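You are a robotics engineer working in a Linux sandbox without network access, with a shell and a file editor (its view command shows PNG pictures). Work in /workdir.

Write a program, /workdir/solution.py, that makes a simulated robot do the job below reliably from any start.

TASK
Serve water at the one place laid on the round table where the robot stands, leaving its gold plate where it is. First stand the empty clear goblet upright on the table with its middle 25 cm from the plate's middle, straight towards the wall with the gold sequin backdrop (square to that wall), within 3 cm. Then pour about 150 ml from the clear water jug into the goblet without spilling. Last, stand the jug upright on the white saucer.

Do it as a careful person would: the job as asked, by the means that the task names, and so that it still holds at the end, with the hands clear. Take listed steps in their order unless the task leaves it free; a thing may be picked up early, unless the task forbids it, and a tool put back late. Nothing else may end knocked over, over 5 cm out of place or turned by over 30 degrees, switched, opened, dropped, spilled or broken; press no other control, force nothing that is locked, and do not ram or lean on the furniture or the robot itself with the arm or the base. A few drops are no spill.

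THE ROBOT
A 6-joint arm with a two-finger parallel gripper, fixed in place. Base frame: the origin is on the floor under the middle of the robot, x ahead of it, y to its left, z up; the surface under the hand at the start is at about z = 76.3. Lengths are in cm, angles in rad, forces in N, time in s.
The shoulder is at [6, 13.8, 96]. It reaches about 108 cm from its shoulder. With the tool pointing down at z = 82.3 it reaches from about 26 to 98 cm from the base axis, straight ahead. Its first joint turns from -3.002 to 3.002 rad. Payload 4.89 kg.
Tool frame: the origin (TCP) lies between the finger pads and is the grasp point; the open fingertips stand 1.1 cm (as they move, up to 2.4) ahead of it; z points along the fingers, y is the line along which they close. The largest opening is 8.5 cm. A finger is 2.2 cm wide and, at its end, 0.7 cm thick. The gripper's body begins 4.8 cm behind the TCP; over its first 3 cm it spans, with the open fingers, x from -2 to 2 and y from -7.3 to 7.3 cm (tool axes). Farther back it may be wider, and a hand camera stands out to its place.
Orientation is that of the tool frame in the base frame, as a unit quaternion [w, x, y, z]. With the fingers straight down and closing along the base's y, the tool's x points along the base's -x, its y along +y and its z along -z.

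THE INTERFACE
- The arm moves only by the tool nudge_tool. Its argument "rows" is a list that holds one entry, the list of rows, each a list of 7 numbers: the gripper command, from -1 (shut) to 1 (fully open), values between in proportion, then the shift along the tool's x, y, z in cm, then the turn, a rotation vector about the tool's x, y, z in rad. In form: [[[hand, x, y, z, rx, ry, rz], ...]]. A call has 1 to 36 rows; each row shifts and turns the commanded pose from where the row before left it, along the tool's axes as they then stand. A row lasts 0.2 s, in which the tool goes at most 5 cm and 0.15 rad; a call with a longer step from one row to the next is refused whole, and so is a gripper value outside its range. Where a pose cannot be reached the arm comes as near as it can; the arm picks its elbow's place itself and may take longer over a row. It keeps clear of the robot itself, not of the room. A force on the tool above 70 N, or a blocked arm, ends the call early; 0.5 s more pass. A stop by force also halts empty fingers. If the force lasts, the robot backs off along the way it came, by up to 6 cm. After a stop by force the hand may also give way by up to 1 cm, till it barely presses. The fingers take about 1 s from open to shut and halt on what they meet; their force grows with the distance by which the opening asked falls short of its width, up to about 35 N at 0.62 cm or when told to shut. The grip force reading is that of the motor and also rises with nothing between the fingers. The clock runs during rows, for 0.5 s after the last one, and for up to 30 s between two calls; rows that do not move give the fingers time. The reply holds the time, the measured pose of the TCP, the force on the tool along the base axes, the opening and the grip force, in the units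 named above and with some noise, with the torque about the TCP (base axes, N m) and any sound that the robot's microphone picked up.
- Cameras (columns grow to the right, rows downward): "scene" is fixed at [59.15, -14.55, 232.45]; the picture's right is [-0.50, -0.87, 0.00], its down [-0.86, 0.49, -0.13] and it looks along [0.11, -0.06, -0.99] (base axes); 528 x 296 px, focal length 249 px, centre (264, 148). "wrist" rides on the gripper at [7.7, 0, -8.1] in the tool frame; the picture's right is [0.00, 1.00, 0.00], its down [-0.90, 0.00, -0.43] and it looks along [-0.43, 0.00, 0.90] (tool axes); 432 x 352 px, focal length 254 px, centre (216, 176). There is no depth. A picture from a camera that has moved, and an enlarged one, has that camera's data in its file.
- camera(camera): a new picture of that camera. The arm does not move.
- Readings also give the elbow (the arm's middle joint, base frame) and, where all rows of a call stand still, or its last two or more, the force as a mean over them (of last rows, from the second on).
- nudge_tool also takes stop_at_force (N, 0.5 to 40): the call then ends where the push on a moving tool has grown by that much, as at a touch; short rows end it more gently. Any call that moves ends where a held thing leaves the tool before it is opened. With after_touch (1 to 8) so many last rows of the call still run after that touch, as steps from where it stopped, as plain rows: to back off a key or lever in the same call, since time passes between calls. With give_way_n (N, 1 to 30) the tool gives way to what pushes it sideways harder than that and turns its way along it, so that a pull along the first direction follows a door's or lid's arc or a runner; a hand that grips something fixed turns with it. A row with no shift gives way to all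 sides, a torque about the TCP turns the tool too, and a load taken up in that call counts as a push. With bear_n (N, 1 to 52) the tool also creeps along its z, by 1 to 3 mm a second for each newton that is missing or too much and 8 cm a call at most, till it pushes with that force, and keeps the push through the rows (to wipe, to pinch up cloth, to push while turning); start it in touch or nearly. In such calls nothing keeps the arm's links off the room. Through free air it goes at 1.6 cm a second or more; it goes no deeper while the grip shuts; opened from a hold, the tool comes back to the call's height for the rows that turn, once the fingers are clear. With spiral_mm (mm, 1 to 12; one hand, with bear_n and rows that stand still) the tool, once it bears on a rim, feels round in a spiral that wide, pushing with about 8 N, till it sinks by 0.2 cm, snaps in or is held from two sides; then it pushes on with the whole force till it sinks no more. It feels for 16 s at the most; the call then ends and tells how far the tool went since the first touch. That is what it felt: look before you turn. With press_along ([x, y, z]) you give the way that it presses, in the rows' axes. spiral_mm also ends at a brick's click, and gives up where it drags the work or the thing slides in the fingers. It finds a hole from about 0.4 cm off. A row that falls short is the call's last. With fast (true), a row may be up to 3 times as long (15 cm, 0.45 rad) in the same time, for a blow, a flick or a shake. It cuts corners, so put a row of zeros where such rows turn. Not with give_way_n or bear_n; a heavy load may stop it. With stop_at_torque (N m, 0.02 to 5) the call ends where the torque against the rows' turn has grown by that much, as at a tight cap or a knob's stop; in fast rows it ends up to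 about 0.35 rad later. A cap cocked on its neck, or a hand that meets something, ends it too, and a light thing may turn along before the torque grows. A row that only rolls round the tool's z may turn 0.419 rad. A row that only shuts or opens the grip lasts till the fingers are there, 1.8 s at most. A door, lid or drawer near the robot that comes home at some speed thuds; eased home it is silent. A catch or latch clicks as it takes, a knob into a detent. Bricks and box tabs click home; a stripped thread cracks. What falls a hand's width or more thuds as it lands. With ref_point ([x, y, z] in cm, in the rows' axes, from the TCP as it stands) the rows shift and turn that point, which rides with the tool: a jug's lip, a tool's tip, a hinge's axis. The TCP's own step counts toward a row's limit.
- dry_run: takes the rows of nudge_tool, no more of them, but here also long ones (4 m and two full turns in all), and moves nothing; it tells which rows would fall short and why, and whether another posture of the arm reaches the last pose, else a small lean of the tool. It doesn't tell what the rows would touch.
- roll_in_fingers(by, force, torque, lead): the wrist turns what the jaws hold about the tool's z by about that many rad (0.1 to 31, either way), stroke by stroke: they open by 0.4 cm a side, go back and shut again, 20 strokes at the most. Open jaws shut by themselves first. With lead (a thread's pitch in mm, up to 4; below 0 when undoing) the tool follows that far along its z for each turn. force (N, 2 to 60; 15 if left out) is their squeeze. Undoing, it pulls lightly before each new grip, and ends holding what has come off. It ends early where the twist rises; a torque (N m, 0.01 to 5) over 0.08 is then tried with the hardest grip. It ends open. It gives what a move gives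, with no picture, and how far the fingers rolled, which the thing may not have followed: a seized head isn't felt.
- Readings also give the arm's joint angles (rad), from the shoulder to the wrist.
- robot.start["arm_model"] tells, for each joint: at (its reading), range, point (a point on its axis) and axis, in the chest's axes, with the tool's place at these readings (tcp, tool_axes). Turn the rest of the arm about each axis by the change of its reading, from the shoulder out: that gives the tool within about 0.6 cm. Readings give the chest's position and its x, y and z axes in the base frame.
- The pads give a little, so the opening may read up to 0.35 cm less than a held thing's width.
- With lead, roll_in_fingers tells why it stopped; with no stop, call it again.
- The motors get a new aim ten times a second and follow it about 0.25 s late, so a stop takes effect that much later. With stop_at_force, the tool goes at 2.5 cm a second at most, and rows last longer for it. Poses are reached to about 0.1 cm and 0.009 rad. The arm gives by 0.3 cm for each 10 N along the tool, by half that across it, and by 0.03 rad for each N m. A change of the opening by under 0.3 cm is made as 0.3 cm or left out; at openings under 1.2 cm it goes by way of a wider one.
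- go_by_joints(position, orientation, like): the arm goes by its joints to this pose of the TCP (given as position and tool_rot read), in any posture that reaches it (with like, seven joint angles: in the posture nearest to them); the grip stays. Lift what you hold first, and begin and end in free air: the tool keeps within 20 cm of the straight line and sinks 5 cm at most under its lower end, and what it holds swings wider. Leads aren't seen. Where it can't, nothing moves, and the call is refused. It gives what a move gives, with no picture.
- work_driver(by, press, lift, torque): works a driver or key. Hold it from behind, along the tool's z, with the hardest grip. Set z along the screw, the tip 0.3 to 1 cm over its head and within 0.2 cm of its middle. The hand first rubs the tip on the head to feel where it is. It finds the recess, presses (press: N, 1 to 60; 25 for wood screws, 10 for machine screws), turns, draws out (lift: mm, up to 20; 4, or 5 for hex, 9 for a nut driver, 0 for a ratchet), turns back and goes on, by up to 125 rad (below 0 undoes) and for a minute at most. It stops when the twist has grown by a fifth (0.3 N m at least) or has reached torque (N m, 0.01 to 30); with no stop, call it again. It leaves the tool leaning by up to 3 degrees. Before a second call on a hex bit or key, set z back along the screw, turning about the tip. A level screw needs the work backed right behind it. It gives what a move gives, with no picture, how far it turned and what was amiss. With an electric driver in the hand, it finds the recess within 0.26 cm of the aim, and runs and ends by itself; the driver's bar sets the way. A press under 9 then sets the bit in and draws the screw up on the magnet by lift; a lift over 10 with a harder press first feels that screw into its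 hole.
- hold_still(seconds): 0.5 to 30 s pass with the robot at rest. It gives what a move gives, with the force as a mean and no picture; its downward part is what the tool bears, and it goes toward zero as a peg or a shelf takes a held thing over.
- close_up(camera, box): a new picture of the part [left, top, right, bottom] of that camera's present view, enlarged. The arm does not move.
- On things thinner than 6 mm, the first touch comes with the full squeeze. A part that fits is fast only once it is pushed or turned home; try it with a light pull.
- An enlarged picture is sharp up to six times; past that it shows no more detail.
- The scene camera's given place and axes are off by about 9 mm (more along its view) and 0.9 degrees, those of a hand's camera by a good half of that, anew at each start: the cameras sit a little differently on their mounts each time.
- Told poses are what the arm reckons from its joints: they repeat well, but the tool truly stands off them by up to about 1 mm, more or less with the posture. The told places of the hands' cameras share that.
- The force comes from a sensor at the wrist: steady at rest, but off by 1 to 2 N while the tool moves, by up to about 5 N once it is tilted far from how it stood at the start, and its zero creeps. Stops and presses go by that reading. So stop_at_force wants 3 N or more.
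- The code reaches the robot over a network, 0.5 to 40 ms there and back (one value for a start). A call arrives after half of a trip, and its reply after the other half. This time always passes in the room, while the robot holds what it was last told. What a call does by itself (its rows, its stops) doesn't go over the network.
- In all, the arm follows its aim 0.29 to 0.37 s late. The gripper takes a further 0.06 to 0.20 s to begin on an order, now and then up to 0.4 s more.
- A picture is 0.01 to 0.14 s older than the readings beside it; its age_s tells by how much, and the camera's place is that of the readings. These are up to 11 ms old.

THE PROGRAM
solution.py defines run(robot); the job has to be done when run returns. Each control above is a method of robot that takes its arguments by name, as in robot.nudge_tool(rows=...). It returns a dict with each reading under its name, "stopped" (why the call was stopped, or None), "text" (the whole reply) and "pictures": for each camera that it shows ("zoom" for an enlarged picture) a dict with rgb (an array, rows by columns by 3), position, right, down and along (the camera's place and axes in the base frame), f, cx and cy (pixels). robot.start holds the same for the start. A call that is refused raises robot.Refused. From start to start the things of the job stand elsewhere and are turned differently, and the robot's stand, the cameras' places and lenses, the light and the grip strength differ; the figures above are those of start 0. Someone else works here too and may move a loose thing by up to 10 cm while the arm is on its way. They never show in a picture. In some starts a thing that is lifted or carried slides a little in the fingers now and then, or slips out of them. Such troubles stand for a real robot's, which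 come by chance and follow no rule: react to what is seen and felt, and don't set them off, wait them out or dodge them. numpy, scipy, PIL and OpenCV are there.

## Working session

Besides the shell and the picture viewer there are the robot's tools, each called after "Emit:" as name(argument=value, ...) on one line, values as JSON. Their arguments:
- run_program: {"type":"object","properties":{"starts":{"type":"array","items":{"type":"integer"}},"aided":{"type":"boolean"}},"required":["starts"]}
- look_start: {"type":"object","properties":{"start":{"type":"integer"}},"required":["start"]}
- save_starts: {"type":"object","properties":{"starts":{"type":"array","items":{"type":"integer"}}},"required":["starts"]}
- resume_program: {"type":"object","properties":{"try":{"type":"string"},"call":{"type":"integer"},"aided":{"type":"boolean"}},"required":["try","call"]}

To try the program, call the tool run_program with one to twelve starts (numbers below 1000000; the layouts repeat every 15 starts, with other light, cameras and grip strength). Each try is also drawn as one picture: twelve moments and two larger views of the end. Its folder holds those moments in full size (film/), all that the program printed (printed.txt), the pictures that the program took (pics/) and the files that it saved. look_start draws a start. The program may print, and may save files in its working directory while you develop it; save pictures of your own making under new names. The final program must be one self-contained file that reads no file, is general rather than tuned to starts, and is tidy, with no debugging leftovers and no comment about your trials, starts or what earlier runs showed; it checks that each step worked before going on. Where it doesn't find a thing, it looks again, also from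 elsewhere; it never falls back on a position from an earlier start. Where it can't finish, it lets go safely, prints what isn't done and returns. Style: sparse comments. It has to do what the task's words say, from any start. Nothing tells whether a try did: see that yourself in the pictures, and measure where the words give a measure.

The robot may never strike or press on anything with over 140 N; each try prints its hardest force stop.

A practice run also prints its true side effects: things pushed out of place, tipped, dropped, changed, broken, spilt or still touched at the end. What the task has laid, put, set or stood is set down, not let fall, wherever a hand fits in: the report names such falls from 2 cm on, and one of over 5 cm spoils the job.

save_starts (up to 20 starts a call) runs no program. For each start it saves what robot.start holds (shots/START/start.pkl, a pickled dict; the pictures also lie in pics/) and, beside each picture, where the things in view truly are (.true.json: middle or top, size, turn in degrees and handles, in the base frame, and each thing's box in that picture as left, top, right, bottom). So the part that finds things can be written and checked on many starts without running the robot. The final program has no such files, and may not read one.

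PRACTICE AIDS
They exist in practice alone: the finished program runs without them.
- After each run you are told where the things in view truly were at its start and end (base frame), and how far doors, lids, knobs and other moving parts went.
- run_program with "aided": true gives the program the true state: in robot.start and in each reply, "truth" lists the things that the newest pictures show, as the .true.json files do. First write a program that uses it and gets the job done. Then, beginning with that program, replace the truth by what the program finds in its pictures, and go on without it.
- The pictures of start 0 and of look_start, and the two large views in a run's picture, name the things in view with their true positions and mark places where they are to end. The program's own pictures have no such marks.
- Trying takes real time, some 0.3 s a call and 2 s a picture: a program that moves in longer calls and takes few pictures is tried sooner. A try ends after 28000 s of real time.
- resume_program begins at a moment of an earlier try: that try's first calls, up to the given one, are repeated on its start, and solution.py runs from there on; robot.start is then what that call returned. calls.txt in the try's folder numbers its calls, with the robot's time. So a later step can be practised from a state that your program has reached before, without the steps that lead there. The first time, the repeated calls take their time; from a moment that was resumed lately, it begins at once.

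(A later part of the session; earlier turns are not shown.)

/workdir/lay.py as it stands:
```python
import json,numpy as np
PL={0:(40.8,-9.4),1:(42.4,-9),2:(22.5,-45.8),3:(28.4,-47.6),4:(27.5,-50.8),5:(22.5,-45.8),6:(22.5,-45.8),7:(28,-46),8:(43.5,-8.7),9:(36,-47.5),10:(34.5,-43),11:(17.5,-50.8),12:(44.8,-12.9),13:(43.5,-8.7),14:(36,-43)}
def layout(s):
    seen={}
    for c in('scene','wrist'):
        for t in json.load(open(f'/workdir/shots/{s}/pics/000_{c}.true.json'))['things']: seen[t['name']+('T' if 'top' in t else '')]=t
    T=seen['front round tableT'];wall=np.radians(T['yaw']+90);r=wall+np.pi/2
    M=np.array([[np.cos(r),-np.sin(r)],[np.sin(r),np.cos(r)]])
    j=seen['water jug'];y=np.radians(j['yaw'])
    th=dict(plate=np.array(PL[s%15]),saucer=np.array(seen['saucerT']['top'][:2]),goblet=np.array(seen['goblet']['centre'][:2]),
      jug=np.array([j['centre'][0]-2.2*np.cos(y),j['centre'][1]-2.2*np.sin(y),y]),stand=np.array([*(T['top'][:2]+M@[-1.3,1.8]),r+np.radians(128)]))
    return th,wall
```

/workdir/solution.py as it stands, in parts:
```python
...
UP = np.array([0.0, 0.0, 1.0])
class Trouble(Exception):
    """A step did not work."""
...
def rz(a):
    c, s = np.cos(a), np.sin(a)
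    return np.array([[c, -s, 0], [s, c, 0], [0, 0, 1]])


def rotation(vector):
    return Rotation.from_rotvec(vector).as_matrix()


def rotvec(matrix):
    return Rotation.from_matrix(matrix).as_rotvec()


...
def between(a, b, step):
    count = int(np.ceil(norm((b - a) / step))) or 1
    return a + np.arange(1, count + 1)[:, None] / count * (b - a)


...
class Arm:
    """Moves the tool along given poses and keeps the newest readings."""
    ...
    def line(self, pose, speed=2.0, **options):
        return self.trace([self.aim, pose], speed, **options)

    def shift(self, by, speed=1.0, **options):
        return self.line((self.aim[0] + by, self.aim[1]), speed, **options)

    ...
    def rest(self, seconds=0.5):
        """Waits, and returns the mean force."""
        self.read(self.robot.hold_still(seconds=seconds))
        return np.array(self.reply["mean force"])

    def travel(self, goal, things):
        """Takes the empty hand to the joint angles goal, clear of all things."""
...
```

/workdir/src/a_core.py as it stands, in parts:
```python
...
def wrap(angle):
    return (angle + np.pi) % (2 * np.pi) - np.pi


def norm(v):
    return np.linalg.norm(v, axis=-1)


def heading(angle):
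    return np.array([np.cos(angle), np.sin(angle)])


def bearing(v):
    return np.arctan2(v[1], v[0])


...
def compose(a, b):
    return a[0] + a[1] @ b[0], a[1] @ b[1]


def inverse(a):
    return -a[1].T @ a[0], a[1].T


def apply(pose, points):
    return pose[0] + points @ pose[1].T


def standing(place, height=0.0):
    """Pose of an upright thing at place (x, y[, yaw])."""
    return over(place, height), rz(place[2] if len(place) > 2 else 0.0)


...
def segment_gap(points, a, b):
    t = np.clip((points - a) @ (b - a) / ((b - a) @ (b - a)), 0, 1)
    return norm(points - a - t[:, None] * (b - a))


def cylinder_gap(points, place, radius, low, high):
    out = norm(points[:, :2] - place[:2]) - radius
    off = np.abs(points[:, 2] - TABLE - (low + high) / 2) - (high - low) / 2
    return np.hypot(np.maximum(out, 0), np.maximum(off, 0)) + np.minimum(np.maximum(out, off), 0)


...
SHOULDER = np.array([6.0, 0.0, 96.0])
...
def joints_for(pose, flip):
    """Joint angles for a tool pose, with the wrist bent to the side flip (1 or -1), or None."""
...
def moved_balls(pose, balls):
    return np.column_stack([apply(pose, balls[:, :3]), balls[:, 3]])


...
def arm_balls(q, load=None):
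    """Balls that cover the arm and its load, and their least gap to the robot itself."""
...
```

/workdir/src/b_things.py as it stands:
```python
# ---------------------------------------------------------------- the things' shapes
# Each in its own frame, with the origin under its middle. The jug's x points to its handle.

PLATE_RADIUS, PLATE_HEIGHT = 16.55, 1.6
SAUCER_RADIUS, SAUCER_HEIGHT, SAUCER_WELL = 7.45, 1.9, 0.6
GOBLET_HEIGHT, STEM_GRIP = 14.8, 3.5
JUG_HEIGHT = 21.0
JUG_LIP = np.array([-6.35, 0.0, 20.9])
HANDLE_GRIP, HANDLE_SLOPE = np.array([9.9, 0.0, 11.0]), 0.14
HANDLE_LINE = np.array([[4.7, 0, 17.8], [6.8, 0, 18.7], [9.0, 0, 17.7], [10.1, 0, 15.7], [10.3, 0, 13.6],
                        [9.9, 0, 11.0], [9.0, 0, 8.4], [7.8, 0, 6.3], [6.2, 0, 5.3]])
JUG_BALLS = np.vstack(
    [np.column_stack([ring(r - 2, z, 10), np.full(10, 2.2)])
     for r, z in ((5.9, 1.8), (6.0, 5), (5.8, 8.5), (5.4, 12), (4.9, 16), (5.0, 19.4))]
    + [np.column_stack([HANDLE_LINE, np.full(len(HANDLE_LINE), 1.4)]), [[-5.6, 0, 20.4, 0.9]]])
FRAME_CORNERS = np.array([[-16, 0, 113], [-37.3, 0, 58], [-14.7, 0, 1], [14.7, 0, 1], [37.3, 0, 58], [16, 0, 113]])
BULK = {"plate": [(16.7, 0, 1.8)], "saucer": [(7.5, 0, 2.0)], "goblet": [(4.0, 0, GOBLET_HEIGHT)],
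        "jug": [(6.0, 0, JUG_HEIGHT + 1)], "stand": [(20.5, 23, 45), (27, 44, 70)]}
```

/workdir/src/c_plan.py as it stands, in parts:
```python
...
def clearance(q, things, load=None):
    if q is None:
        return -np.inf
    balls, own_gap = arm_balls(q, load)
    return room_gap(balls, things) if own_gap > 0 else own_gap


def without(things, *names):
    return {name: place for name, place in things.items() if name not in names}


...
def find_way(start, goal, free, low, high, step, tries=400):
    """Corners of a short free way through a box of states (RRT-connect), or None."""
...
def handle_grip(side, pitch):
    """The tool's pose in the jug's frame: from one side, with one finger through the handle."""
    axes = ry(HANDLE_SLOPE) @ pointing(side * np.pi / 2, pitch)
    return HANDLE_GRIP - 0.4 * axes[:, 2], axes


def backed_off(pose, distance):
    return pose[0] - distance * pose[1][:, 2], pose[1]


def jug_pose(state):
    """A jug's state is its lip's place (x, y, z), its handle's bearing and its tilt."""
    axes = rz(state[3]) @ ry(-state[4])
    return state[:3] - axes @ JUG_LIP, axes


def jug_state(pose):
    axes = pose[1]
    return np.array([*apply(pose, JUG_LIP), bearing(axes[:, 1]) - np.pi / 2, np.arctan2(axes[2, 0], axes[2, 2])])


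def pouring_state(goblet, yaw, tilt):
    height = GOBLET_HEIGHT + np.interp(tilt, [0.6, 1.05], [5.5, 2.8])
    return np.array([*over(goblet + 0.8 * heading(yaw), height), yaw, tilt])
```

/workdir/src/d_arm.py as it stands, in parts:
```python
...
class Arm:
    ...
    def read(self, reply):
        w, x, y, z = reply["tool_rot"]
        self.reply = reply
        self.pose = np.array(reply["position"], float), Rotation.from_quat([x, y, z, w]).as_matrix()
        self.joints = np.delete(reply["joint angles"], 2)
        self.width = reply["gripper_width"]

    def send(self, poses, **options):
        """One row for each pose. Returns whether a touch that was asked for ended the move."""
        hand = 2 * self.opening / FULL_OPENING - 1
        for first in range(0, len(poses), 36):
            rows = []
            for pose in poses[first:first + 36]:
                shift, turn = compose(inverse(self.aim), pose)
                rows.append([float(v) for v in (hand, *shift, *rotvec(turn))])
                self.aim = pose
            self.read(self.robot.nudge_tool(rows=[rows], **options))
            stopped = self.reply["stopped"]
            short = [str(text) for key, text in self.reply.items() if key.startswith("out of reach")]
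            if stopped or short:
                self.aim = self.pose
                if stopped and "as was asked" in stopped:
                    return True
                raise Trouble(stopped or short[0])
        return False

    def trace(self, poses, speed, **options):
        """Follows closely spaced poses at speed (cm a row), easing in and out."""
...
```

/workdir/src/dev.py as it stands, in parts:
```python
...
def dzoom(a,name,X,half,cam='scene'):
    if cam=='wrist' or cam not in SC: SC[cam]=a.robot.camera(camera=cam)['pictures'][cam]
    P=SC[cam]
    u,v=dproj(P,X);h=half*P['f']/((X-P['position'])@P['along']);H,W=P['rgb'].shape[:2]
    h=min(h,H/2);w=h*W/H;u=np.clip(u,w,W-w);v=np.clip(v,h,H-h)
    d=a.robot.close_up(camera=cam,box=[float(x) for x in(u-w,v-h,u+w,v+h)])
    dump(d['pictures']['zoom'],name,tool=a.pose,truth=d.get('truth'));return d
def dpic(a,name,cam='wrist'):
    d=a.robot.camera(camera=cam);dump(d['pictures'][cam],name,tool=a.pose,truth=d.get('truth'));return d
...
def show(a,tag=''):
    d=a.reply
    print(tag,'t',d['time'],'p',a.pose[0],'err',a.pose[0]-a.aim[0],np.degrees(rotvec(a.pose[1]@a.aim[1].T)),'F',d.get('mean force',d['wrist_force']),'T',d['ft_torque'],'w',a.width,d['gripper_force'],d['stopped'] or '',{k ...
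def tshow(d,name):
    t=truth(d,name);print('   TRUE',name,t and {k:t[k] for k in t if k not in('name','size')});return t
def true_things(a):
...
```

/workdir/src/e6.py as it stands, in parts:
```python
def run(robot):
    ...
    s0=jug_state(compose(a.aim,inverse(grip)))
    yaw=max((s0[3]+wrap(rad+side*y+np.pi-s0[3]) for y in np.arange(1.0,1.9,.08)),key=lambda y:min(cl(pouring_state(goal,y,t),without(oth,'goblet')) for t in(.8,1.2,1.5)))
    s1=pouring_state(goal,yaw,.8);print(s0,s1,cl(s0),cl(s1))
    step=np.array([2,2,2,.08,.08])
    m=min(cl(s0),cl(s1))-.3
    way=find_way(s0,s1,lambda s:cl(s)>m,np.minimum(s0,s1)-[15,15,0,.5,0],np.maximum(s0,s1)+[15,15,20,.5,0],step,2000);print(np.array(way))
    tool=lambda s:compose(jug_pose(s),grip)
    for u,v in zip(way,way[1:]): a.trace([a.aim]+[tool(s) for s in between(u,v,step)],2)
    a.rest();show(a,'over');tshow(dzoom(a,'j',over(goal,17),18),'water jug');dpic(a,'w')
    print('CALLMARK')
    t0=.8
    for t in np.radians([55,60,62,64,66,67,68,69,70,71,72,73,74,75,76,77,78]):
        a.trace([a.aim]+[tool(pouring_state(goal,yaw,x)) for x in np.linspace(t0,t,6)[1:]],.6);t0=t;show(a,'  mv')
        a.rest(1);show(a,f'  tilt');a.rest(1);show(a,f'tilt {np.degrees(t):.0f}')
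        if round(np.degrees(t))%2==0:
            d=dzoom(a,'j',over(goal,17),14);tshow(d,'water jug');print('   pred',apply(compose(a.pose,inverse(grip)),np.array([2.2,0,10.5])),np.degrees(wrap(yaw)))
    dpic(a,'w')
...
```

```bash
cd /workdir; sed -i 's/np.array(\[9.9, 0.0, 11.0\]), 0.14/np.array([9.9, 0.0, 11.0]), 0.3/' src/b_things.py; cat >> src/c_plan.py <<'E'
class JugHold:
    """One way to hold the jug by its handle, and the ways along which it can then be carried."""

    STEP = np.array([2, 2, 2, 0.08, 0.08])
    LIFT, READY_TILT, FULL_TILT = 5.0, 0.8, 1.55

    def __init__(self, side, pitch, flip):
        self.side, self.pitch, self.flip = side, pitch, flip
        self.grip = handle_grip(side, pitch)
        self.load = moved_balls(inverse(self.grip), JUG_BALLS)

    def tool(self, state):
        return compose(jug_pose(state), self.grip)

    def state(self, tool):
        return jug_state(compose(tool, inverse(self.grip)))

    def joints(self, state):
        return joints_for(self.tool(state), self.flip)

    def gap(self, state, things):
        return clearance(self.joints(state), things, self.load)

    def entry_gap(self, jug, things):
        """The room for the hand as it slips into or out of the handle of the jug at that pose."""
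        tool = compose(jug, self.grip)
        return min(clearance(joints_for(backed_off(tool, d), self.flip), things) for d in (0, 3, 6, 9))

    def pouring_gap(self, yaw, things):
        least = np.inf
        for tilt in np.linspace(self.FULL_TILT, self.READY_TILT, 5):
            least = min(least, self.gap(pouring_state(things["goblet"], yaw, tilt), without(things, "goblet")))
            if least < 0:
                break
        return least

    def turns_freely(self, start, goal):
        """Whether the wrist gets from the one state to the other without passing a joint's end."""
        joints = [q for q in map(self.joints, np.linspace(start, goal, 14)) if q is not None]
        return len(joints) > 1 and np.abs(np.diff(joints, axis=0)).max() < 2.5

    def way(self, start, goal, things, tries=500):
        ends = [(state, self.gap(state, things) - 0.3) for state in (start, goal)]

        def free(state):
            margin = min(3.0, *(gap + 0.2 * norm((state - end) / self.STEP) for end, gap in ends))
            return self.gap(state, things) > margin

        low = np.minimum(start, goal) - [20, 20, 0, 0.6, 0]
        high = np.maximum(start, goal) + [20, 20, 20, 0.6, 0]
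        return find_way(start, goal, free, low, high, self.STEP, tries)


def plan_pouring(things):
    """The best hold on the jug and the bearing of its handle while it pours, or None."""
    jug, others = things["jug"], without(things, "jug")
    start = jug_state(standing(jug, JugHold.LIFT))
    options = []
    for hold in [JugHold(side, pitch, flip) for side in (1, -1) for pitch in (0.8, 0.7, 0.6) for flip in (1, -1)]:
        entry = min(hold.entry_gap(standing(jug), others), hold.gap(start, others))
        if entry < 0.5:
            continue
        for turn in np.arange(-np.pi, np.pi, 0.1):
            room = hold.pouring_gap(start[3] + turn, others)
            for whole in (turn, turn - 2 * np.pi * np.sign(turn)) if room > 0.5 else ():
                goal = pouring_state(things["goblet"], start[3] + whole, hold.READY_TILT)
                if hold.turns_freely(start, goal):
                    merit = min(entry, 3) + min(room, 3) + 4 * hold.pitch - 0.4 * abs(whole)
                    options.append((merit, hold, goal))
    for _, hold, goal in sorted(options, key=lambda option: -option[0])[:12]:
        if hold.way(start, goal, others):
            return hold, goal[3]
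    return None


E
cat > t.py <<'E'
for f in ('a_core','b_things','c_plan'): exec(open(f'src/{f}.py').read())
from lay import layout
import time
np.set_printoptions(precision=2,suppress=True,linewidth=200)
for s in range(15):
    th,wall=layout(s);th['goblet']=th['plate']+25*heading(wall)
    t=time.time();r=plan_pouring(th);t=time.time()-t
    if not r: print(s,None);continue
    h,yaw=r;o=without(th,'jug');st=jug_state(standing(th['jug'],5));rad=bearing(th['goblet']-SHOULDER[:2])
    print(s,f'{t:.1f}s',h.side,h.pitch,h.flip,'turn %.2f dir %.0f entry %.1f lift %.1f room %.1f'%(yaw-st[3],np.degrees(wrap(yaw+np.pi-rad)),h.entry_gap(standing(th['jug']),o),h.gap(st,o),h.pouring_gap(yaw,o)),len(h.way(st,pouring_state(th['goblet'],yaw,.8),o)),h.joints(st),h.joints(pouring_state(th['goblet'],yaw,1.3)))
E
python3 t.py
```

```text
0 None
1 0.3s -1 0.8 1 turn 0.06 dir -112 entry 8.4 lift 4.6 room 4.4 2 [ 0.3   0.96  0.91  1.95  2.38 -2.09] [-0.62  0.3   2.12  3.54  1.13 -2.19]
2 0.4s 1 0.6 -1 turn -0.24 dir 61 entry 6.6 lift 4.6 room 3.0 3 [-1.03  0.41  1.73 -0.03 -1.88  0.57] [-1.46  0.47  1.38 -0.21 -2.42 -0.71]
3 0.5s 1 0.8 -1 turn -0.14 dir 74 entry 8.4 lift 4.6 room 3.1 3 [-1.02  0.73  1.13 -0.47 -1.65  0.49] [-1.41  0.62  1.09 -0.43 -2.34 -0.73]
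4 0.1s -1 0.6 1 turn 0.26 dir -88 entry 8.4 lift 4.6 room 2.3 2 [-0.57  1.26  0.53  2.36  2.45 -2.62] [-1.49  0.59  1.71  3.46  0.87 -2.33]
5 0.3s -1 0.6 -1 turn -1.44 dir -82 entry 8.4 lift 4.6 room 2.2 2 [-1.05  0.76  1.22 -0.54 -0.73 -1.16] [-1.6   0.43  1.44 -0.19 -0.71  0.7 ]
6 0.1s -1 0.6 1 turn 0.16 dir -87 entry 8.4 lift 4.6 room 2.2 2 [-0.52  0.95  1.18  2.72  2.44 -2.65] [-1.56  0.48  1.91  3.53  0.82 -2.36]
7 0.2s -1 0.8 1 turn 0.26 dir -116 entry 8.4 lift 3.1 room 3.6 2 [-0.76  0.8   1.22  2.06  2.39 -2.05] [-1.37  0.57  1.67  3.39  1.25 -2.13]
8 None
9 None
10 None
11 0.3s -1 0.6 -1 turn -1.24 dir -78 entry 8.4 lift 4.6 room 2.2 2 [-1.17  0.67  1.37 -0.41 -0.78 -1.06] [-1.69  0.54  1.28 -0.29 -0.64  0.64]
12 0.3s 1 0.6 1 turn -2.14 dir 53 entry 4.4 lift 4.6 room 3.0 3 [-0.26  0.78  1.39  2.35  0.58  2.14] [-0.57  0.34  2.1   3.39  2.58  2.59]
13 None
14 None
```

```bash
cd /workdir; cat > t2.py <<'E'
for f in ('a_core','b_things','c_plan'): exec(open(f'src/{f}.py').read())
from lay import layout
np.set_printoptions(precision=1,suppress=True,linewidth=200)
for s in (0,8,9,10,14):
  th,wall=layout(s);th['goblet']=th['plate']+25*heading(wall)
  for HANDLE_GRIP,HANDLE_SLOPE in((np.array([9.9,0,11]),.3),(np.array([10.25,0,13.3]),.15)):
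    for pitch in(.5,.6,.8):
        h=JugHold(1,pitch,1);out=[]
        for d,lift in((0,0),(6,0),(0,3),(0,5)):
            q=joints_for(backed_off(compose(standing(th['jug'],lift),h.grip),d),1)
            if q is None: out.append(None);continue
            b,own=arm_balls(q);P=b[:,:3];C=apply(standing(th['stand']),FRAME_CORNERS)
            out.append(np.array([(g-b[:,3]).min() for g in(cylinder_gap(P,th['goblet'],4,0,14.8),cylinder_gap(P,th['stand'],20.5,23,45),cylinder_gap(P,th['stand'],27,44,70),segment_gap(P,C[3],C[4])-2)]))
        print(s,HANDLE_SLOPE,pitch,*out)
E
python3 t2.py
```

```text
0 0.3 0.5 [ 1.1  1.  15.7  7.2] [ 5.4  0.8 12.9  2.5] [ 4.1  1.  12.7  6.4] [ 6.1  1.  10.7  5.8]
0 0.3 0.6 [ 3.8  0.2 13.4  5.5] [ 8.2 -0.3 10.2  3.6] [ 6.8  0.2 10.4  4.6] [8.8 0.2 8.4 3.9]
0 0.3 0.8 [ 8.2 -1.   9.4  2.4] [13.  -2.3  5.3  0.8] [11.2 -1.   6.4  1.6] [13.2 -1.   4.4  1.2]
0 0.15 0.5 [ 2.4  2.4 12.9  7.9] [ 6.6  2.5 10.1  3.7] [5.4 2.4 9.9 6.9] [7.4 2.4 7.9 6.2]
0 0.15 0.6 [ 5.1  2.1 10.6  6.3] [9.5 1.9 7.3 4.9] [8.1 2.1 7.6 5.4] [10.1  2.1  5.6  4.7]
0 0.15 0.8 [9.6 1.5 6.5 3.9] [14.5  0.9  2.2  2.8] [12.6  1.5  3.5  3.1] [14.6  1.5  1.5  2.7]
8 0.3 0.5 [-0.2  1.1 15.7  6.7] [ 4.   0.9 12.9  2.6] [ 2.8  1.1 12.7  5.6] [ 4.8  1.1 10.7  4.9]
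8 0.3 0.6 [ 2.7  0.3 13.4  4.8] [ 7.  -0.1 10.2  3.7] [ 5.7  0.3 10.4  3.7] [7.7 0.3 8.4 3.1]
8 0.3 0.8 [ 7.5 -0.8  9.4  1.4] [12.3 -2.1  5.3  0.1] [10.5 -0.8  6.4  0.7] [12.5 -0.8  4.4  0.2]
8 0.15 0.5 [ 1.4  2.6 12.9  6.9] [ 5.4  2.7 10.1  3.8] [4.4 2.6 9.9 5.8] [6.4 2.6 7.9 5.2]
8 0.15 0.6 [ 4.2  2.2 10.6  5.3] [8.5 2.  7.3 5. ] [7.2 2.2 7.6 4.3] [9.2 2.2 5.6 3.7]
8 0.15 0.8 [9.  1.7 6.5 2.8] [13.8  1.   2.2  1.9] [12.   1.7  3.5  2.1] [14.   1.7  1.5  1.6]
9 0.3 0.5 [ 0.1  1.1 15.7  6.9] [ 4.2  0.9 12.9  2.5] [ 3.1  1.1 12.7  5.8] [ 5.1  1.1 10.7  5.1]
9 0.3 0.6 [ 3.   0.3 13.4  4.9] [ 6.7 -0.2 10.2  3.7] [ 6.   0.3 10.4  3.9] [8.  0.3 8.4 3.3]
9 0.3 0.8 [ 7.8 -0.9  9.4  1.8] [11.  -2.2  5.3  0.2] [10.8 -0.9  6.4  1. ] [12.8 -0.9  4.4  0.5]
9 0.15 0.5 [ 1.6  2.5 12.9  7.1] [ 5.8  2.6 10.1  3.7] [4.6 2.5 9.9 6.1] [6.6 2.5 7.9 5.4]
9 0.15 0.6 [ 4.4  2.2 10.6  5.6] [8.6 2.  7.3 5. ] [7.4 2.2 7.6 4.6] [9.4 2.2 5.6 4. ]
9 0.15 0.8 [9.3 1.6 6.5 3.2] [12.7  0.9  2.2  2.1] [12.3  1.6  3.5  2.5] [14.3  1.6  1.5  2. ]
10 0.3 0.5 [ 1.3  1.1 15.7  7.2] [ 2.5  0.9 12.9  2.5] [ 4.2  1.1 12.7  6.4] [ 6.2  1.1 10.7  5.7]
10 0.3 0.6 [ 3.7  0.3 13.4  5.5] [ 4.6 -0.2 10.2  3.7] [ 6.7  0.3 10.4  4.5] [8.5 0.3 8.4 3.8]
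10 0.3 0.8 [ 8.2 -0.9  9.4  2.4] [ 8.6 -2.2  5.3  0.7] [10.4 -0.9  6.4  1.6] [11.8 -0.9  4.4  1.2]
10 0.15 0.5 [ 3.   2.5 12.9  7.8] [ 4.7  2.6 10.1  3.7] [5.8 2.5 9.9 6.8] [7.7 2.5 7.9 6.1]
10 0.15 0.6 [ 5.2  2.2 10.6  6.3] [6.7 2.  7.3 5. ] [8.2 2.2 7.6 5.3] [10.2  2.2  5.6  4.7]
10 0.15 0.8 [9.6 1.6 6.5 3.9] [10.2  0.9  2.2  2.7] [12.1  1.6  3.5  3.1] [13.6  1.6  1.5  2.7]
14 0.3 0.5 [-0.2  1.1 15.7  6.6] [ 4.   0.9 12.9  2.5] [ 2.8  1.1 12.7  5.6] [ 4.8  1.1 10.7  4.9]
14 0.3 0.6 [ 2.7  0.3 13.4  4.7] [ 6.6 -0.2 10.2  3.7] [ 5.7  0.3 10.4  3.7] [7.7 0.3 8.4 3. ]
14 0.3 0.8 [ 7.6 -0.9  9.4  1.4] [10.9 -2.2  5.3  0. ] [10.6 -0.9  6.4  0.7] [12.6 -0.9  4.4  0.2]
14 0.15 0.5 [ 1.4  2.5 12.9  6.8] [ 5.8  2.6 10.1  3.7] [4.4 2.5 9.9 5.8] [6.4 2.5 7.9 5.1]
14 0.15 0.6 [ 4.2  2.2 10.6  5.3] [8.5 2.  7.3 5. ] [7.2 2.2 7.6 4.3] [9.2 2.2 5.6 3.6]
14 0.15 0.8 [9.1 1.6 6.5 2.8] [12.7  0.9  2.2  1.8] [12.1  1.6  3.5  2.1] [14.1  1.6  1.5  1.6]
```

```bash
cd /workdir; sed -i 's/(20.5, 23, 45)/(19, 23, 45)/' src/b_things.py; cat > src/e7.py <<'E'
def run(robot):
    global HANDLE_GRIP,HANDLE_SLOPE
    a=Arm(robot);th,wall=true_things(a);print(th)
    first=True
    for u,z,sl in((9.9,11,.3),(9.55,10,.33),(10.1,12,.25),(10.26,13.3,.15)):
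        HANDLE_GRIP,HANDLE_SLOPE=np.array([u,0,z]),sl;print('=====',u,z,sl)
        grip=handle_grip(-1,.62);P=compose(standing(th['jug']),grip);a.opening=4
        if first:a.travel(joints_for(backed_off(P,7),1),th);first=False
        else:a.line(backed_off(P,7))
        a.line(P,1.2);a.rest();show(a,'at');T0=np.array(a.reply['ft_torque']);a.grip(0);a.rest();show(a,'shut')
        lat=rz(th['jug'][2])[:,1]
        for k in(0,-.04,0,.04,.08,.12,.16):
            a.line((P[0]+max(k,0)*3*UP,rotation(k*lat)@P[1]),.6);F=a.rest()
            print('   k',k,'meas %.3f'%(rotvec(a.pose[1]@P[1].T)@lat),'torque %.2f'%((a.reply['ft_torque']-T0)@lat),'w',a.width,F)
        a.shift(3*UP);a.rest();show(a,'lift');tshow(dpic(a,'s','scene'),'water jug')
        a.shift(-3*UP);a.line(P,.6);a.rest();show(a,'down');a.grip(4);a.line(backed_off(P,7))
        j=tshow(dpic(a,'s','scene'),'water jug');y=np.radians(j['yaw']);th['jug']=np.array([*(j['centre'][:2]-2.2*heading(y)),y])
E
cat src/[a-d]_*.py src/dev.py src/e7.py > solution.py
```

```text
(no output)
```

Emit:
run_program(starts=[5], aided=true)

```text
start 5: the program crashed; ended at 84 s after 58 calls; force stops 0; side effects: none; picture: runs/011_start5/film.png
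truly, at the start (base frame, cm): goblet middle [43.0, -72.0, 83.7], turned 180.0 degrees; front round table top [40.0, -100.0, 76.3], turned 180.0 degrees; water jug middle [68.7, -49.4, 86.8], turned 104.0 degrees; saucer top [50.5, -34.1, 76.9], turned -95.0 degrees
truly, at the end (base frame, cm): goblet middle [43.0, -72.0, 83.7], turned 180.0 degrees; front round table top [40.0, -100.0, 76.3], turned 180.0 degrees; water jug middle [67.7, -49.2, 86.8], turned 98.0 degrees; saucer top [50.5, -34.1, 76.9], turned -95.0 degrees; saucer middle [50.5, -34.1, 77.3], turned -95.0 degrees; fork middle [88.0, -56.9, 77.1], turned -124.0 degrees
57]
   k 0.16 meas 0.128 torque -1.24 w 1.67 [ -0.53   2.   -12.16]
lift t 35.7 p [ 66.55 -41.98  90.91] err [ 0.05 -0.04 -0.09] [ 0.1  -0.1   0.07] F [-0.43, 2.18, -13.86] T [1.12, 0.11, -0.21] w 1.92 31.4  
   TRUE water jug {'centre': [67.9, -49.4, 89.6], 'yaw': 98.0, 'tilt': 3, 'foot_top_z': [78.5, 100.7], 'handles': [[66.9, -41.6, 92.8]]}
down t 41.5 p [ 66.5  -41.96  87.72] err [-0.   -0.02  0.2 ] [-2.02 -0.74  0.03] F [-0.76, 2.69, -4.54] T [-0.08, -0.23, -0.23] w 1.43 31.0  
   TRUE water jug {'centre': [67.8, -49.3, 86.8], 'yaw': 98.0, 'tilt': 0, 'foot_top_z': [76.3, 97.3], 'handles': [[66.7, -41.4, 89.6]]}
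===== 9.55 10 0.33
at t 50.9 p [ 66.54 -41.99  86.52] err [0.1 0.  0. ] [-0.03 -0.06  0.11] F [-0.89, 1.38, 0.08] T [-0.07, -0.08, -0.13] w 4.0 0.0  
shut t 53.8 p [ 66.54 -42.11  86.61] err [ 0.1  -0.12  0.09] [-0.86 -0.1  -0.06] F [-0.31, -1.05, 0.66] T [-0.46, -0.19, -0.23] w 1.49 30.9  
   k 0 meas 0.015 torque 0.43 w 1.49 [-0.38 -1.02  0.66]
   k -0.04 meas -0.009 torque 0.91 w 1.52 [-0.03 -0.8   1.63]
   k 0 meas 0.010 torque 0.57 w 1.49 [-1.02 -0.91  2.03]
   k 0.04 meas 0.036 torque -0.14 w 1.43 [-0.83 -1.93  1.82]
   k 0.08 meas 0.059 torque -0.83 w 1.49 [-1.94  0.29 -6.99]
   k 0.12 meas 0.095 torque -0.84 w 1.55 [ -1.15   1.92 -11.1 ]
   k 0.16 meas 0.128 torque -1.03 w 1.64 [ -0.67   1.27 -13.07]
lift t 75.4 p [ 66.59 -41.97  89.95] err [ 0.15  0.02 -0.05] [-0.05  0.08 -0.16] F [-1.37, 1.56, -14.08] T [1.1, -0.04, -0.12] w 2.05 30.6  
   TRUE water jug {'centre': [67.7, -49.2, 89.3], 'yaw': 97.0, 'tilt': 6, 'foot_top_z': [77.9, 100.7], 'handles': [[66.9, -41.5, 92.9]]}
down t 81.2 p [ 66.52 -42.03  86.84] err [ 0.08 -0.04  0.32] [-2.17 -0.58 -0.17] F [-0.64, 1.91, 2.65] T [-0.12, -0.22, -0.08] w 1.43 30.6  
Traceback (most recent call last):
  File "solution.py", line 526, in run
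    a.shift(-3*UP);a.line(P,.6);a.rest();show(a,'down');a.grip(4);a.line(backed_off(P,7))
                                                        ~~~~~~^^^
  File "solution.py", line 441, in grip
    self.send([self.aim] * 3)
    ~~~~~~~~~^^^^^^^^^^^^^^^^
  File "solution.py", line 414, in send
    raise Trouble(stopped or short[0])
<run_path>.Trouble: row 1 (row 1: the arm can't take that pose from this posture; short by 0.0 cm and 0.052 rad)
```

```bash
cd /workdir; head -n 32 runs/011_start5/printed.txt
```

```text
{'saucer': array([ 50.5, -34.1]), 'goblet': array([ 43., -72.]), 'jug': array([ 69.23, -51.53,   1.82]), 'stand': array([ 38.7 , -98.2 ,   8.52]), 'plate': array([ 21.31, -42.86])}
===== 9.9 11 0.3
at t 11.3 p [ 66.56 -42.    87.59] err [ 0.06 -0.06  0.07] [-0.2   0.16  0.  ] F [-1.48, 2.07, -0.15] T [-0.15, -0.17, -0.18] w 4.09 0.0  
shut t 14.2 p [ 66.54 -42.05  87.63] err [ 0.04 -0.11  0.11] [-0.65 -0.12 -0.06] F [-0.89, 0.07, 2.28] T [-0.52, -0.16, -0.27] w 1.49 30.8  
   k 0 meas 0.013 torque 0.37 w 1.49 [-0.96  0.12  2.37]
   k -0.04 meas -0.007 torque 0.91 w 1.52 [-0.16 -0.27  1.76]
   k 0 meas 0.011 torque 0.23 w 1.49 [-0.18 -0.91  2.94]
   k 0.04 meas 0.040 torque 0.06 w 1.49 [-0.47  2.41  0.37]
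   k 0.08 meas 0.057 torque -0.86 w 1.49 [-1.81  1.46 -6.67]
   k 0.12 meas 0.088 torque -1.14 w 1.55 [ -0.85   2.54 -11.57]
   k 0.16 meas 0.128 torque -1.24 w 1.67 [ -0.53   2.   -12.16]
lift t 35.7 p [ 66.55 -41.98  90.91] err [ 0.05 -0.04 -0.09] [ 0.1  -0.1   0.07] F [-0.43, 2.18, -13.86] T [1.12, 0.11, -0.21] w 1.92 31.4  
   TRUE water jug {'centre': [67.9, -49.4, 89.6], 'yaw': 98.0, 'tilt': 3, 'foot_top_z': [78.5, 100.7], 'handles': [[66.9, -41.6, 92.8]]}
down t 41.5 p [ 66.5  -41.96  87.72] err [-0.   -0.02  0.2 ] [-2.02 -0.74  0.03] F [-0.76, 2.69, -4.54] T [-0.08, -0.23, -0.23] w 1.43 31.0  
   TRUE water jug {'centre': [67.8, -49.3, 86.8], 'yaw': 98.0, 'tilt': 0, 'foot_top_z': [76.3, 97.3], 'handles': [[66.7, -41.4, 89.6]]}
===== 9.55 10 0.33
at t 50.9 p [ 66.54 -41.99  86.52] err [0.1 0.  0. ] [-0.03 -0.06  0.11] F [-0.89, 1.38, 0.08] T [-0.07, -0.08, -0.13] w 4.0 0.0  
shut t 53.8 p [ 66.54 -42.11  86.61] err [ 0.1  -0.12  0.09] [-0.86 -0.1  -0.06] F [-0.31, -1.05, 0.66] T [-0.46, -0.19, -0.23] w 1.49 30.9  
   k 0 meas 0.015 torque 0.43 w 1.49 [-0.38 -1.02  0.66]
   k -0.04 meas -0.009 torque 0.91 w 1.52 [-0.03 -0.8   1.63]
   k 0 meas 0.010 torque 0.57 w 1.49 [-1.02 -0.91  2.03]
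   k 0.04 meas 0.036 torque -0.14 w 1.43 [-0.83 -1.93  1.82]
   k 0.08 meas 0.059 torque -0.83 w 1.49 [-1.94  0.29 -6.99]
   k 0.12 meas 0.095 torque -0.84 w 1.55 [ -1.15   1.92 -11.1 ]
   k 0.16 meas 0.128 torque -1.03 w 1.64 [ -0.67   1.27 -13.07]
lift t 75.4 p [ 66.59 -41.97  89.95] err [ 0.15  0.02 -0.05] [-0.05  0.08 -0.16] F [-1.37, 1.56, -14.08] T [1.1, -0.04, -0.12] w 2.05 30.6  
   TRUE water jug {'centre': [67.7, -49.2, 89.3], 'yaw': 97.0, 'tilt': 6, 'foot_top_z': [77.9, 100.7], 'handles': [[66.9, -41.5, 92.9]]}
down t 81.2 p [ 66.52 -42.03  86.84] err [ 0.08 -0.04  0.32] [-2.17 -0.58 -0.17] F [-0.64, 1.91, 2.65] T [-0.12, -0.22, -0.08] w 1.43 30.6  
Traceback (most recent call last):
```

```bash
cd /workdir; sed -i 's/np.array(\[9.9, 0.0, 11.0\]), 0.3/np.array([9.9, 0.0, 11.0]), 0.33/' src/b_things.py; cat > t2.py <<'E'
for f in ('a_core','b_things','c_plan'): exec(open(f'src/{f}.py').read())
from lay import layout
for s in range(15):
    th,wall=layout(s);th['goblet']=th['plate']+25*heading(wall);o=without(th,'jug');rad=bearing(th['goblet']-SHOULDER[:2])
    side=1 if wrap(th['jug'][2]-bearing(th['jug'][:2]-SHOULDER[:2]))<0 else -1
    for flip in(1,-1):
      out=[]
      for pitch in(.6,.7,.8,.9,1.):
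        h=JugHold(side,pitch,flip);e=h.entry_gap(standing(th['jug']),o)
        r,y=max((h.pouring_gap(y,o),y) for y in np.arange(0,6.3,.1))
        out.append('%5.1f/%4.1f@%4.0f'%(e,r,np.degrees(wrap(y+np.pi-rad))))
      if e>-np.inf:print('%2d %2d %2d'%(s,side,flip),*out)
E
python3 t2.py
```

```text
 0  1  1   0.7/ 5.4@  82  -0.6/ 5.4@  71  -1.9/ 5.4@  71  -3.0/ 4.9@  65  -3.6/ 4.8@  42
 1 -1  1   8.2/ 5.4@ -85   8.3/ 5.4@ -91   8.3/ 4.8@-114   8.3/ 3.7@-119   8.3/ 3.2@ -45
 2  1  1   6.5/ 2.9@  57   6.5/ 1.8@  63   6.5/ 0.6@  63   6.6/-0.1@ 120   6.6/-0.4@ 120
 2  1 -1   6.5/ 2.9@  57   6.5/ 1.8@  63   6.5/ 0.5@  69   6.6/-0.1@ 120   6.6/-0.4@ 120
 3  1  1   7.5/ 5.2@  59   8.3/ 4.7@  65   8.3/ 3.6@  36   8.3/ 2.5@  42   8.3/ 1.3@  48
 3  1 -1   8.2/ 5.4@  53   8.3/ 4.7@  65   8.3/ 3.2@  70   8.3/ 1.8@  70   8.3/-0.0@  88
 5 -1  1   8.2/ 2.3@ -86   8.3/ 1.3@ -97   8.3/ 0.3@-108   8.3/-0.7@ 149   8.3/-0.5@ -17
 5 -1 -1   8.2/ 2.3@ -86   8.3/ 1.3@ -97   8.3/ 0.3@-108   8.3/-0.9@-108   8.3/-0.7@ -23
 6 -1  1   8.2/ 2.3@ -86   8.3/ 1.3@ -97   8.3/ 0.3@-108   8.3/-0.7@ 149   8.3/-0.5@ -17
 7 -1  1   8.2/ 5.4@-112   8.3/ 5.4@ -90   8.3/ 5.4@-101   8.3/ 5.4@-101   8.3/ 5.1@ -90
 8  1  1   0.9/ 5.4@  58  -0.4/ 5.4@  58  -1.7/ 4.3@  63  -3.4/ 3.7@  40  -4.0/ 2.5@  46
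10  1  1   0.8/ 4.8@  59  -0.5/ 4.8@  59  -1.8/ 4.1@  36  -2.9/ 3.6@  42  -3.6/ 3.2@  36
11 -1  1   8.2/ 2.3@ -81   8.3/ 1.3@ -93   8.3/ 0.3@-103   8.3/-0.9@-103   8.3/-0.1@ 148
11 -1 -1   8.2/ 2.3@ -81   8.3/ 1.3@ -93   8.3/ 0.3@-103   8.3/-0.9@-103   8.3/-1.2@ -41
12  1  1   5.0/ 3.0@  55   4.6/ 1.8@  60   3.9/ 0.7@  60   2.1/-0.1@ 112   0.8/-0.4@ 118
13  1  1   0.8/ 5.4@  58  -0.5/ 5.4@  58  -1.8/ 4.3@  63  -3.5/ 3.7@  40  -4.1/ 2.5@  46
14  1  1   0.8/ 4.8@  58  -0.5/ 4.2@  29  -1.8/ 4.4@  35  -3.6/ 3.9@  41  -4.0/ 3.5@  35
```

```bash
cd /workdir; python3 - <<'E'
s=open('src/d_arm.py').read()
s=s.replace('''            short = [str(text) for key, text in self.reply.items() if key.startswith("out of reach")]
            if stopped or short:
''','''            shift, turn = compose(inverse(self.aim), self.pose)
            if stopped or (first + 36 >= len(poses) and (norm(shift) > 1.5 or norm(rotvec(turn)) > 0.12)):
''').replace('''raise Trouble(stopped or short[0])''','''raise Trouble(stopped or "the arm fell short of its aim")''')
open('src/d_arm.py','w').write(s)
s=open('src/e6.py').read()
i=s.index("    side=1 if");j=s.index("    a.rest();show(a,'over')")
s=s[:i]+'''    h,yaw=plan_pouring(th);grip=h.grip;P=compose(standing(th['jug']),grip);print(h.side,h.pitch,h.flip);tool=h.tool
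    a.opening=4;a.travel(joints_for(backed_off(P,9),h.flip),th);show(a,'pre');dpic(a,'pre')
    a.line(P,1.2);a.rest();show(a,'at');a.grip(0);a.rest();show(a,'shut');dpic(a,'shut')
    a.shift(5*UP,.6);a.rest();show(a,'lift');dpic(a,'lift');tshow(dzoom(a,'j',a.pose[0],20),'water jug')
    s0=h.state(a.aim);way=h.way(s0,pouring_state(goal,yaw,.8),without(th,'jug'))
    a.trace([a.aim]+[tool(s) for u,v in zip(way,way[1:]) for s in between(u,v,h.STEP)],2)
'''+s[j:]
open('src/e6.py','w').write(s)
E
cat src/[a-d]_*.py src/dev.py src/e6.py > solution.py
```

```text
(no output)
```

Emit:
run_program(starts=[5], aided=true)

```text
start 5: the program ran to its end; ended at 149 s after 105 calls; force stops 0; side effects: jug tipped; jug is still touched; picture: runs/012_start5/film.png
truly, at the start (base frame, cm): goblet middle [43.0, -72.0, 83.7], turned 180.0 degrees; front round table top [40.0, -100.0, 76.3], turned 180.0 degrees; water jug middle [68.7, -49.4, 86.8], turned 104.0 degrees; saucer top [50.5, -34.1, 76.9], turned -95.0 degrees
truly, at the end (base frame, cm): goblet middle [21.3, -67.9, 83.7], turned 166.0 degrees; front round table top [40.0, -100.0, 76.3], turned 180.0 degrees; water jug middle [11.2, -57.6, 94.5], turned 141.0 degrees; saucer top [50.5, -34.1, 76.9], turned -95.0 degrees; fork middle [-4.8, -56.4, 77.1], turned -33.0 degrees; charger plate middle [22.5, -45.8, 77.2], turned 180.0 degrees
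 99.6], 'yaw': 148.0, 'tilt': 75, 'foot_top_z': [88.0, 111.1], 'handles': [[12.1, -59.1, 108.1]]}
   pred [ 12.02 -58.76  99.33] 135.99438419840482
  mv t 127.1 p [ 11.35 -57.79 107.34] err [ 0.15 -0.09  0.15] [ 0.11 -0.07 -0.3 ] F [-0.3, -2.2, -12.4] T [0.0, -0.09, -0.29] w 1.49 30.3  
  tilt t 128.6 p [ 11.35 -57.77 107.33] err [ 0.15 -0.07  0.14] [ 0.11 -0.07 -0.3 ] F [-0.48, -1.94, -12.26] T [0.0, -0.11, -0.27] w 1.49 30.5  
tilt 75 t 130.1 p [ 11.35 -57.77 107.33] err [ 0.15 -0.07  0.14] [ 0.11 -0.07 -0.3 ] F [-0.47, -1.94, -12.13] T [0.0, -0.08, -0.29] w 1.49 31.0  
  mv t 131.4 p [ 11.57 -57.95 107.55] err [ 0.2  -0.09  0.12] [-0.18 -0.09 -0.18] F [-0.7, -2.1, -11.8] T [0.01, -0.15, -0.31] w 1.49 30.8  
  tilt t 132.9 p [ 11.56 -57.95 107.56] err [ 0.19 -0.09  0.13] [-0.18 -0.09 -0.18] F [-0.56, -1.94, -11.76] T [0.0, -0.15, -0.29] w 1.49 30.9  
tilt 76 t 134.5 p [ 11.56 -57.95 107.56] err [ 0.19 -0.09  0.13] [-0.18 -0.09 -0.18] F [-0.56, -1.95, -11.69] T [0.0, -0.15, -0.29] w 1.49 31.1  
   TRUE water jug {'centre': [12.1, -58.5, 100.1], 'yaw': 149.0, 'tilt': 76, 'foot_top_z': [88.8, 111.4], 'handles': [[12.5, -59.5, 108.6]]}
   pred [ 12.19 -58.97  99.82] 135.99438419840482
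  mv t 135.8 p [ 11.71 -58.13 107.81] err [ 0.17 -0.1   0.15] [-0.04 -0.12 -0.26] F [-0.6, -1.4, -11.8] T [-0.06, -0.12, -0.21] w 1.49 30.7  
  tilt t 137.3 p [ 11.7  -58.12 107.81] err [ 0.16 -0.09  0.15] [-0.04 -0.12 -0.26] F [-0.44, -1.7, -11.64] T [-0.04, -0.13, -0.26] w 1.49 30.8  
tilt 77 t 138.9 p [ 11.7  -58.12 107.81] err [ 0.16 -0.09  0.15] [-0.04 -0.12 -0.26] F [-0.42, -1.67, -11.53] T [-0.04, -0.1, -0.25] w 1.49 30.9  
  mv t 140.1 p [ 11.95 -58.24 108.02] err [ 0.24 -0.04  0.14] [-0.09 -0.28 -0.18] F [0.2, -1.8, -10.9] T [-0.04, -0.18, -0.26] w 1.49 30.9  
  tilt t 141.7 p [ 11.94 -58.25 108.02] err [ 0.23 -0.05  0.14] [-0.09 -0.28 -0.18] F [0.19, -1.83, -10.71] T [-0.04, -0.19, -0.23] w 1.49 31.1  
tilt 78 t 143.2 p [ 11.94 -58.25 108.02] err [ 0.23 -0.05  0.14] [-0.09 -0.28 -0.18] F [0.21, -1.83, -10.6] T [-0.05, -0.18, -0.24] w 1.49 30.6  
   TRUE water jug {'centre': [12.3, -58.6, 100.5], 'yaw': 152.0, 'tilt': 78, 'foot_top_z': [89.5, 111.6], 'handles': [[12.8, -59.8, 109.0]]}
   pred [ 12.4  -59.07 100.24] 135.99438419840482
back t 149.0 p [  8.01 -54.48 100.57] err [ 0.24 -0.09  0.15] [0.12 0.37 0.01] F [-0.44, -1.49, -11.0] T [0.43, 0.21, -0.16] w 1.49 30.6  
   TRUE goblet {'centre': [21.3, -67.9, 83.7], 'yaw': 166.0, 'tilt': 0, 'foot_top_z': [76.3, 91.1]}
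```

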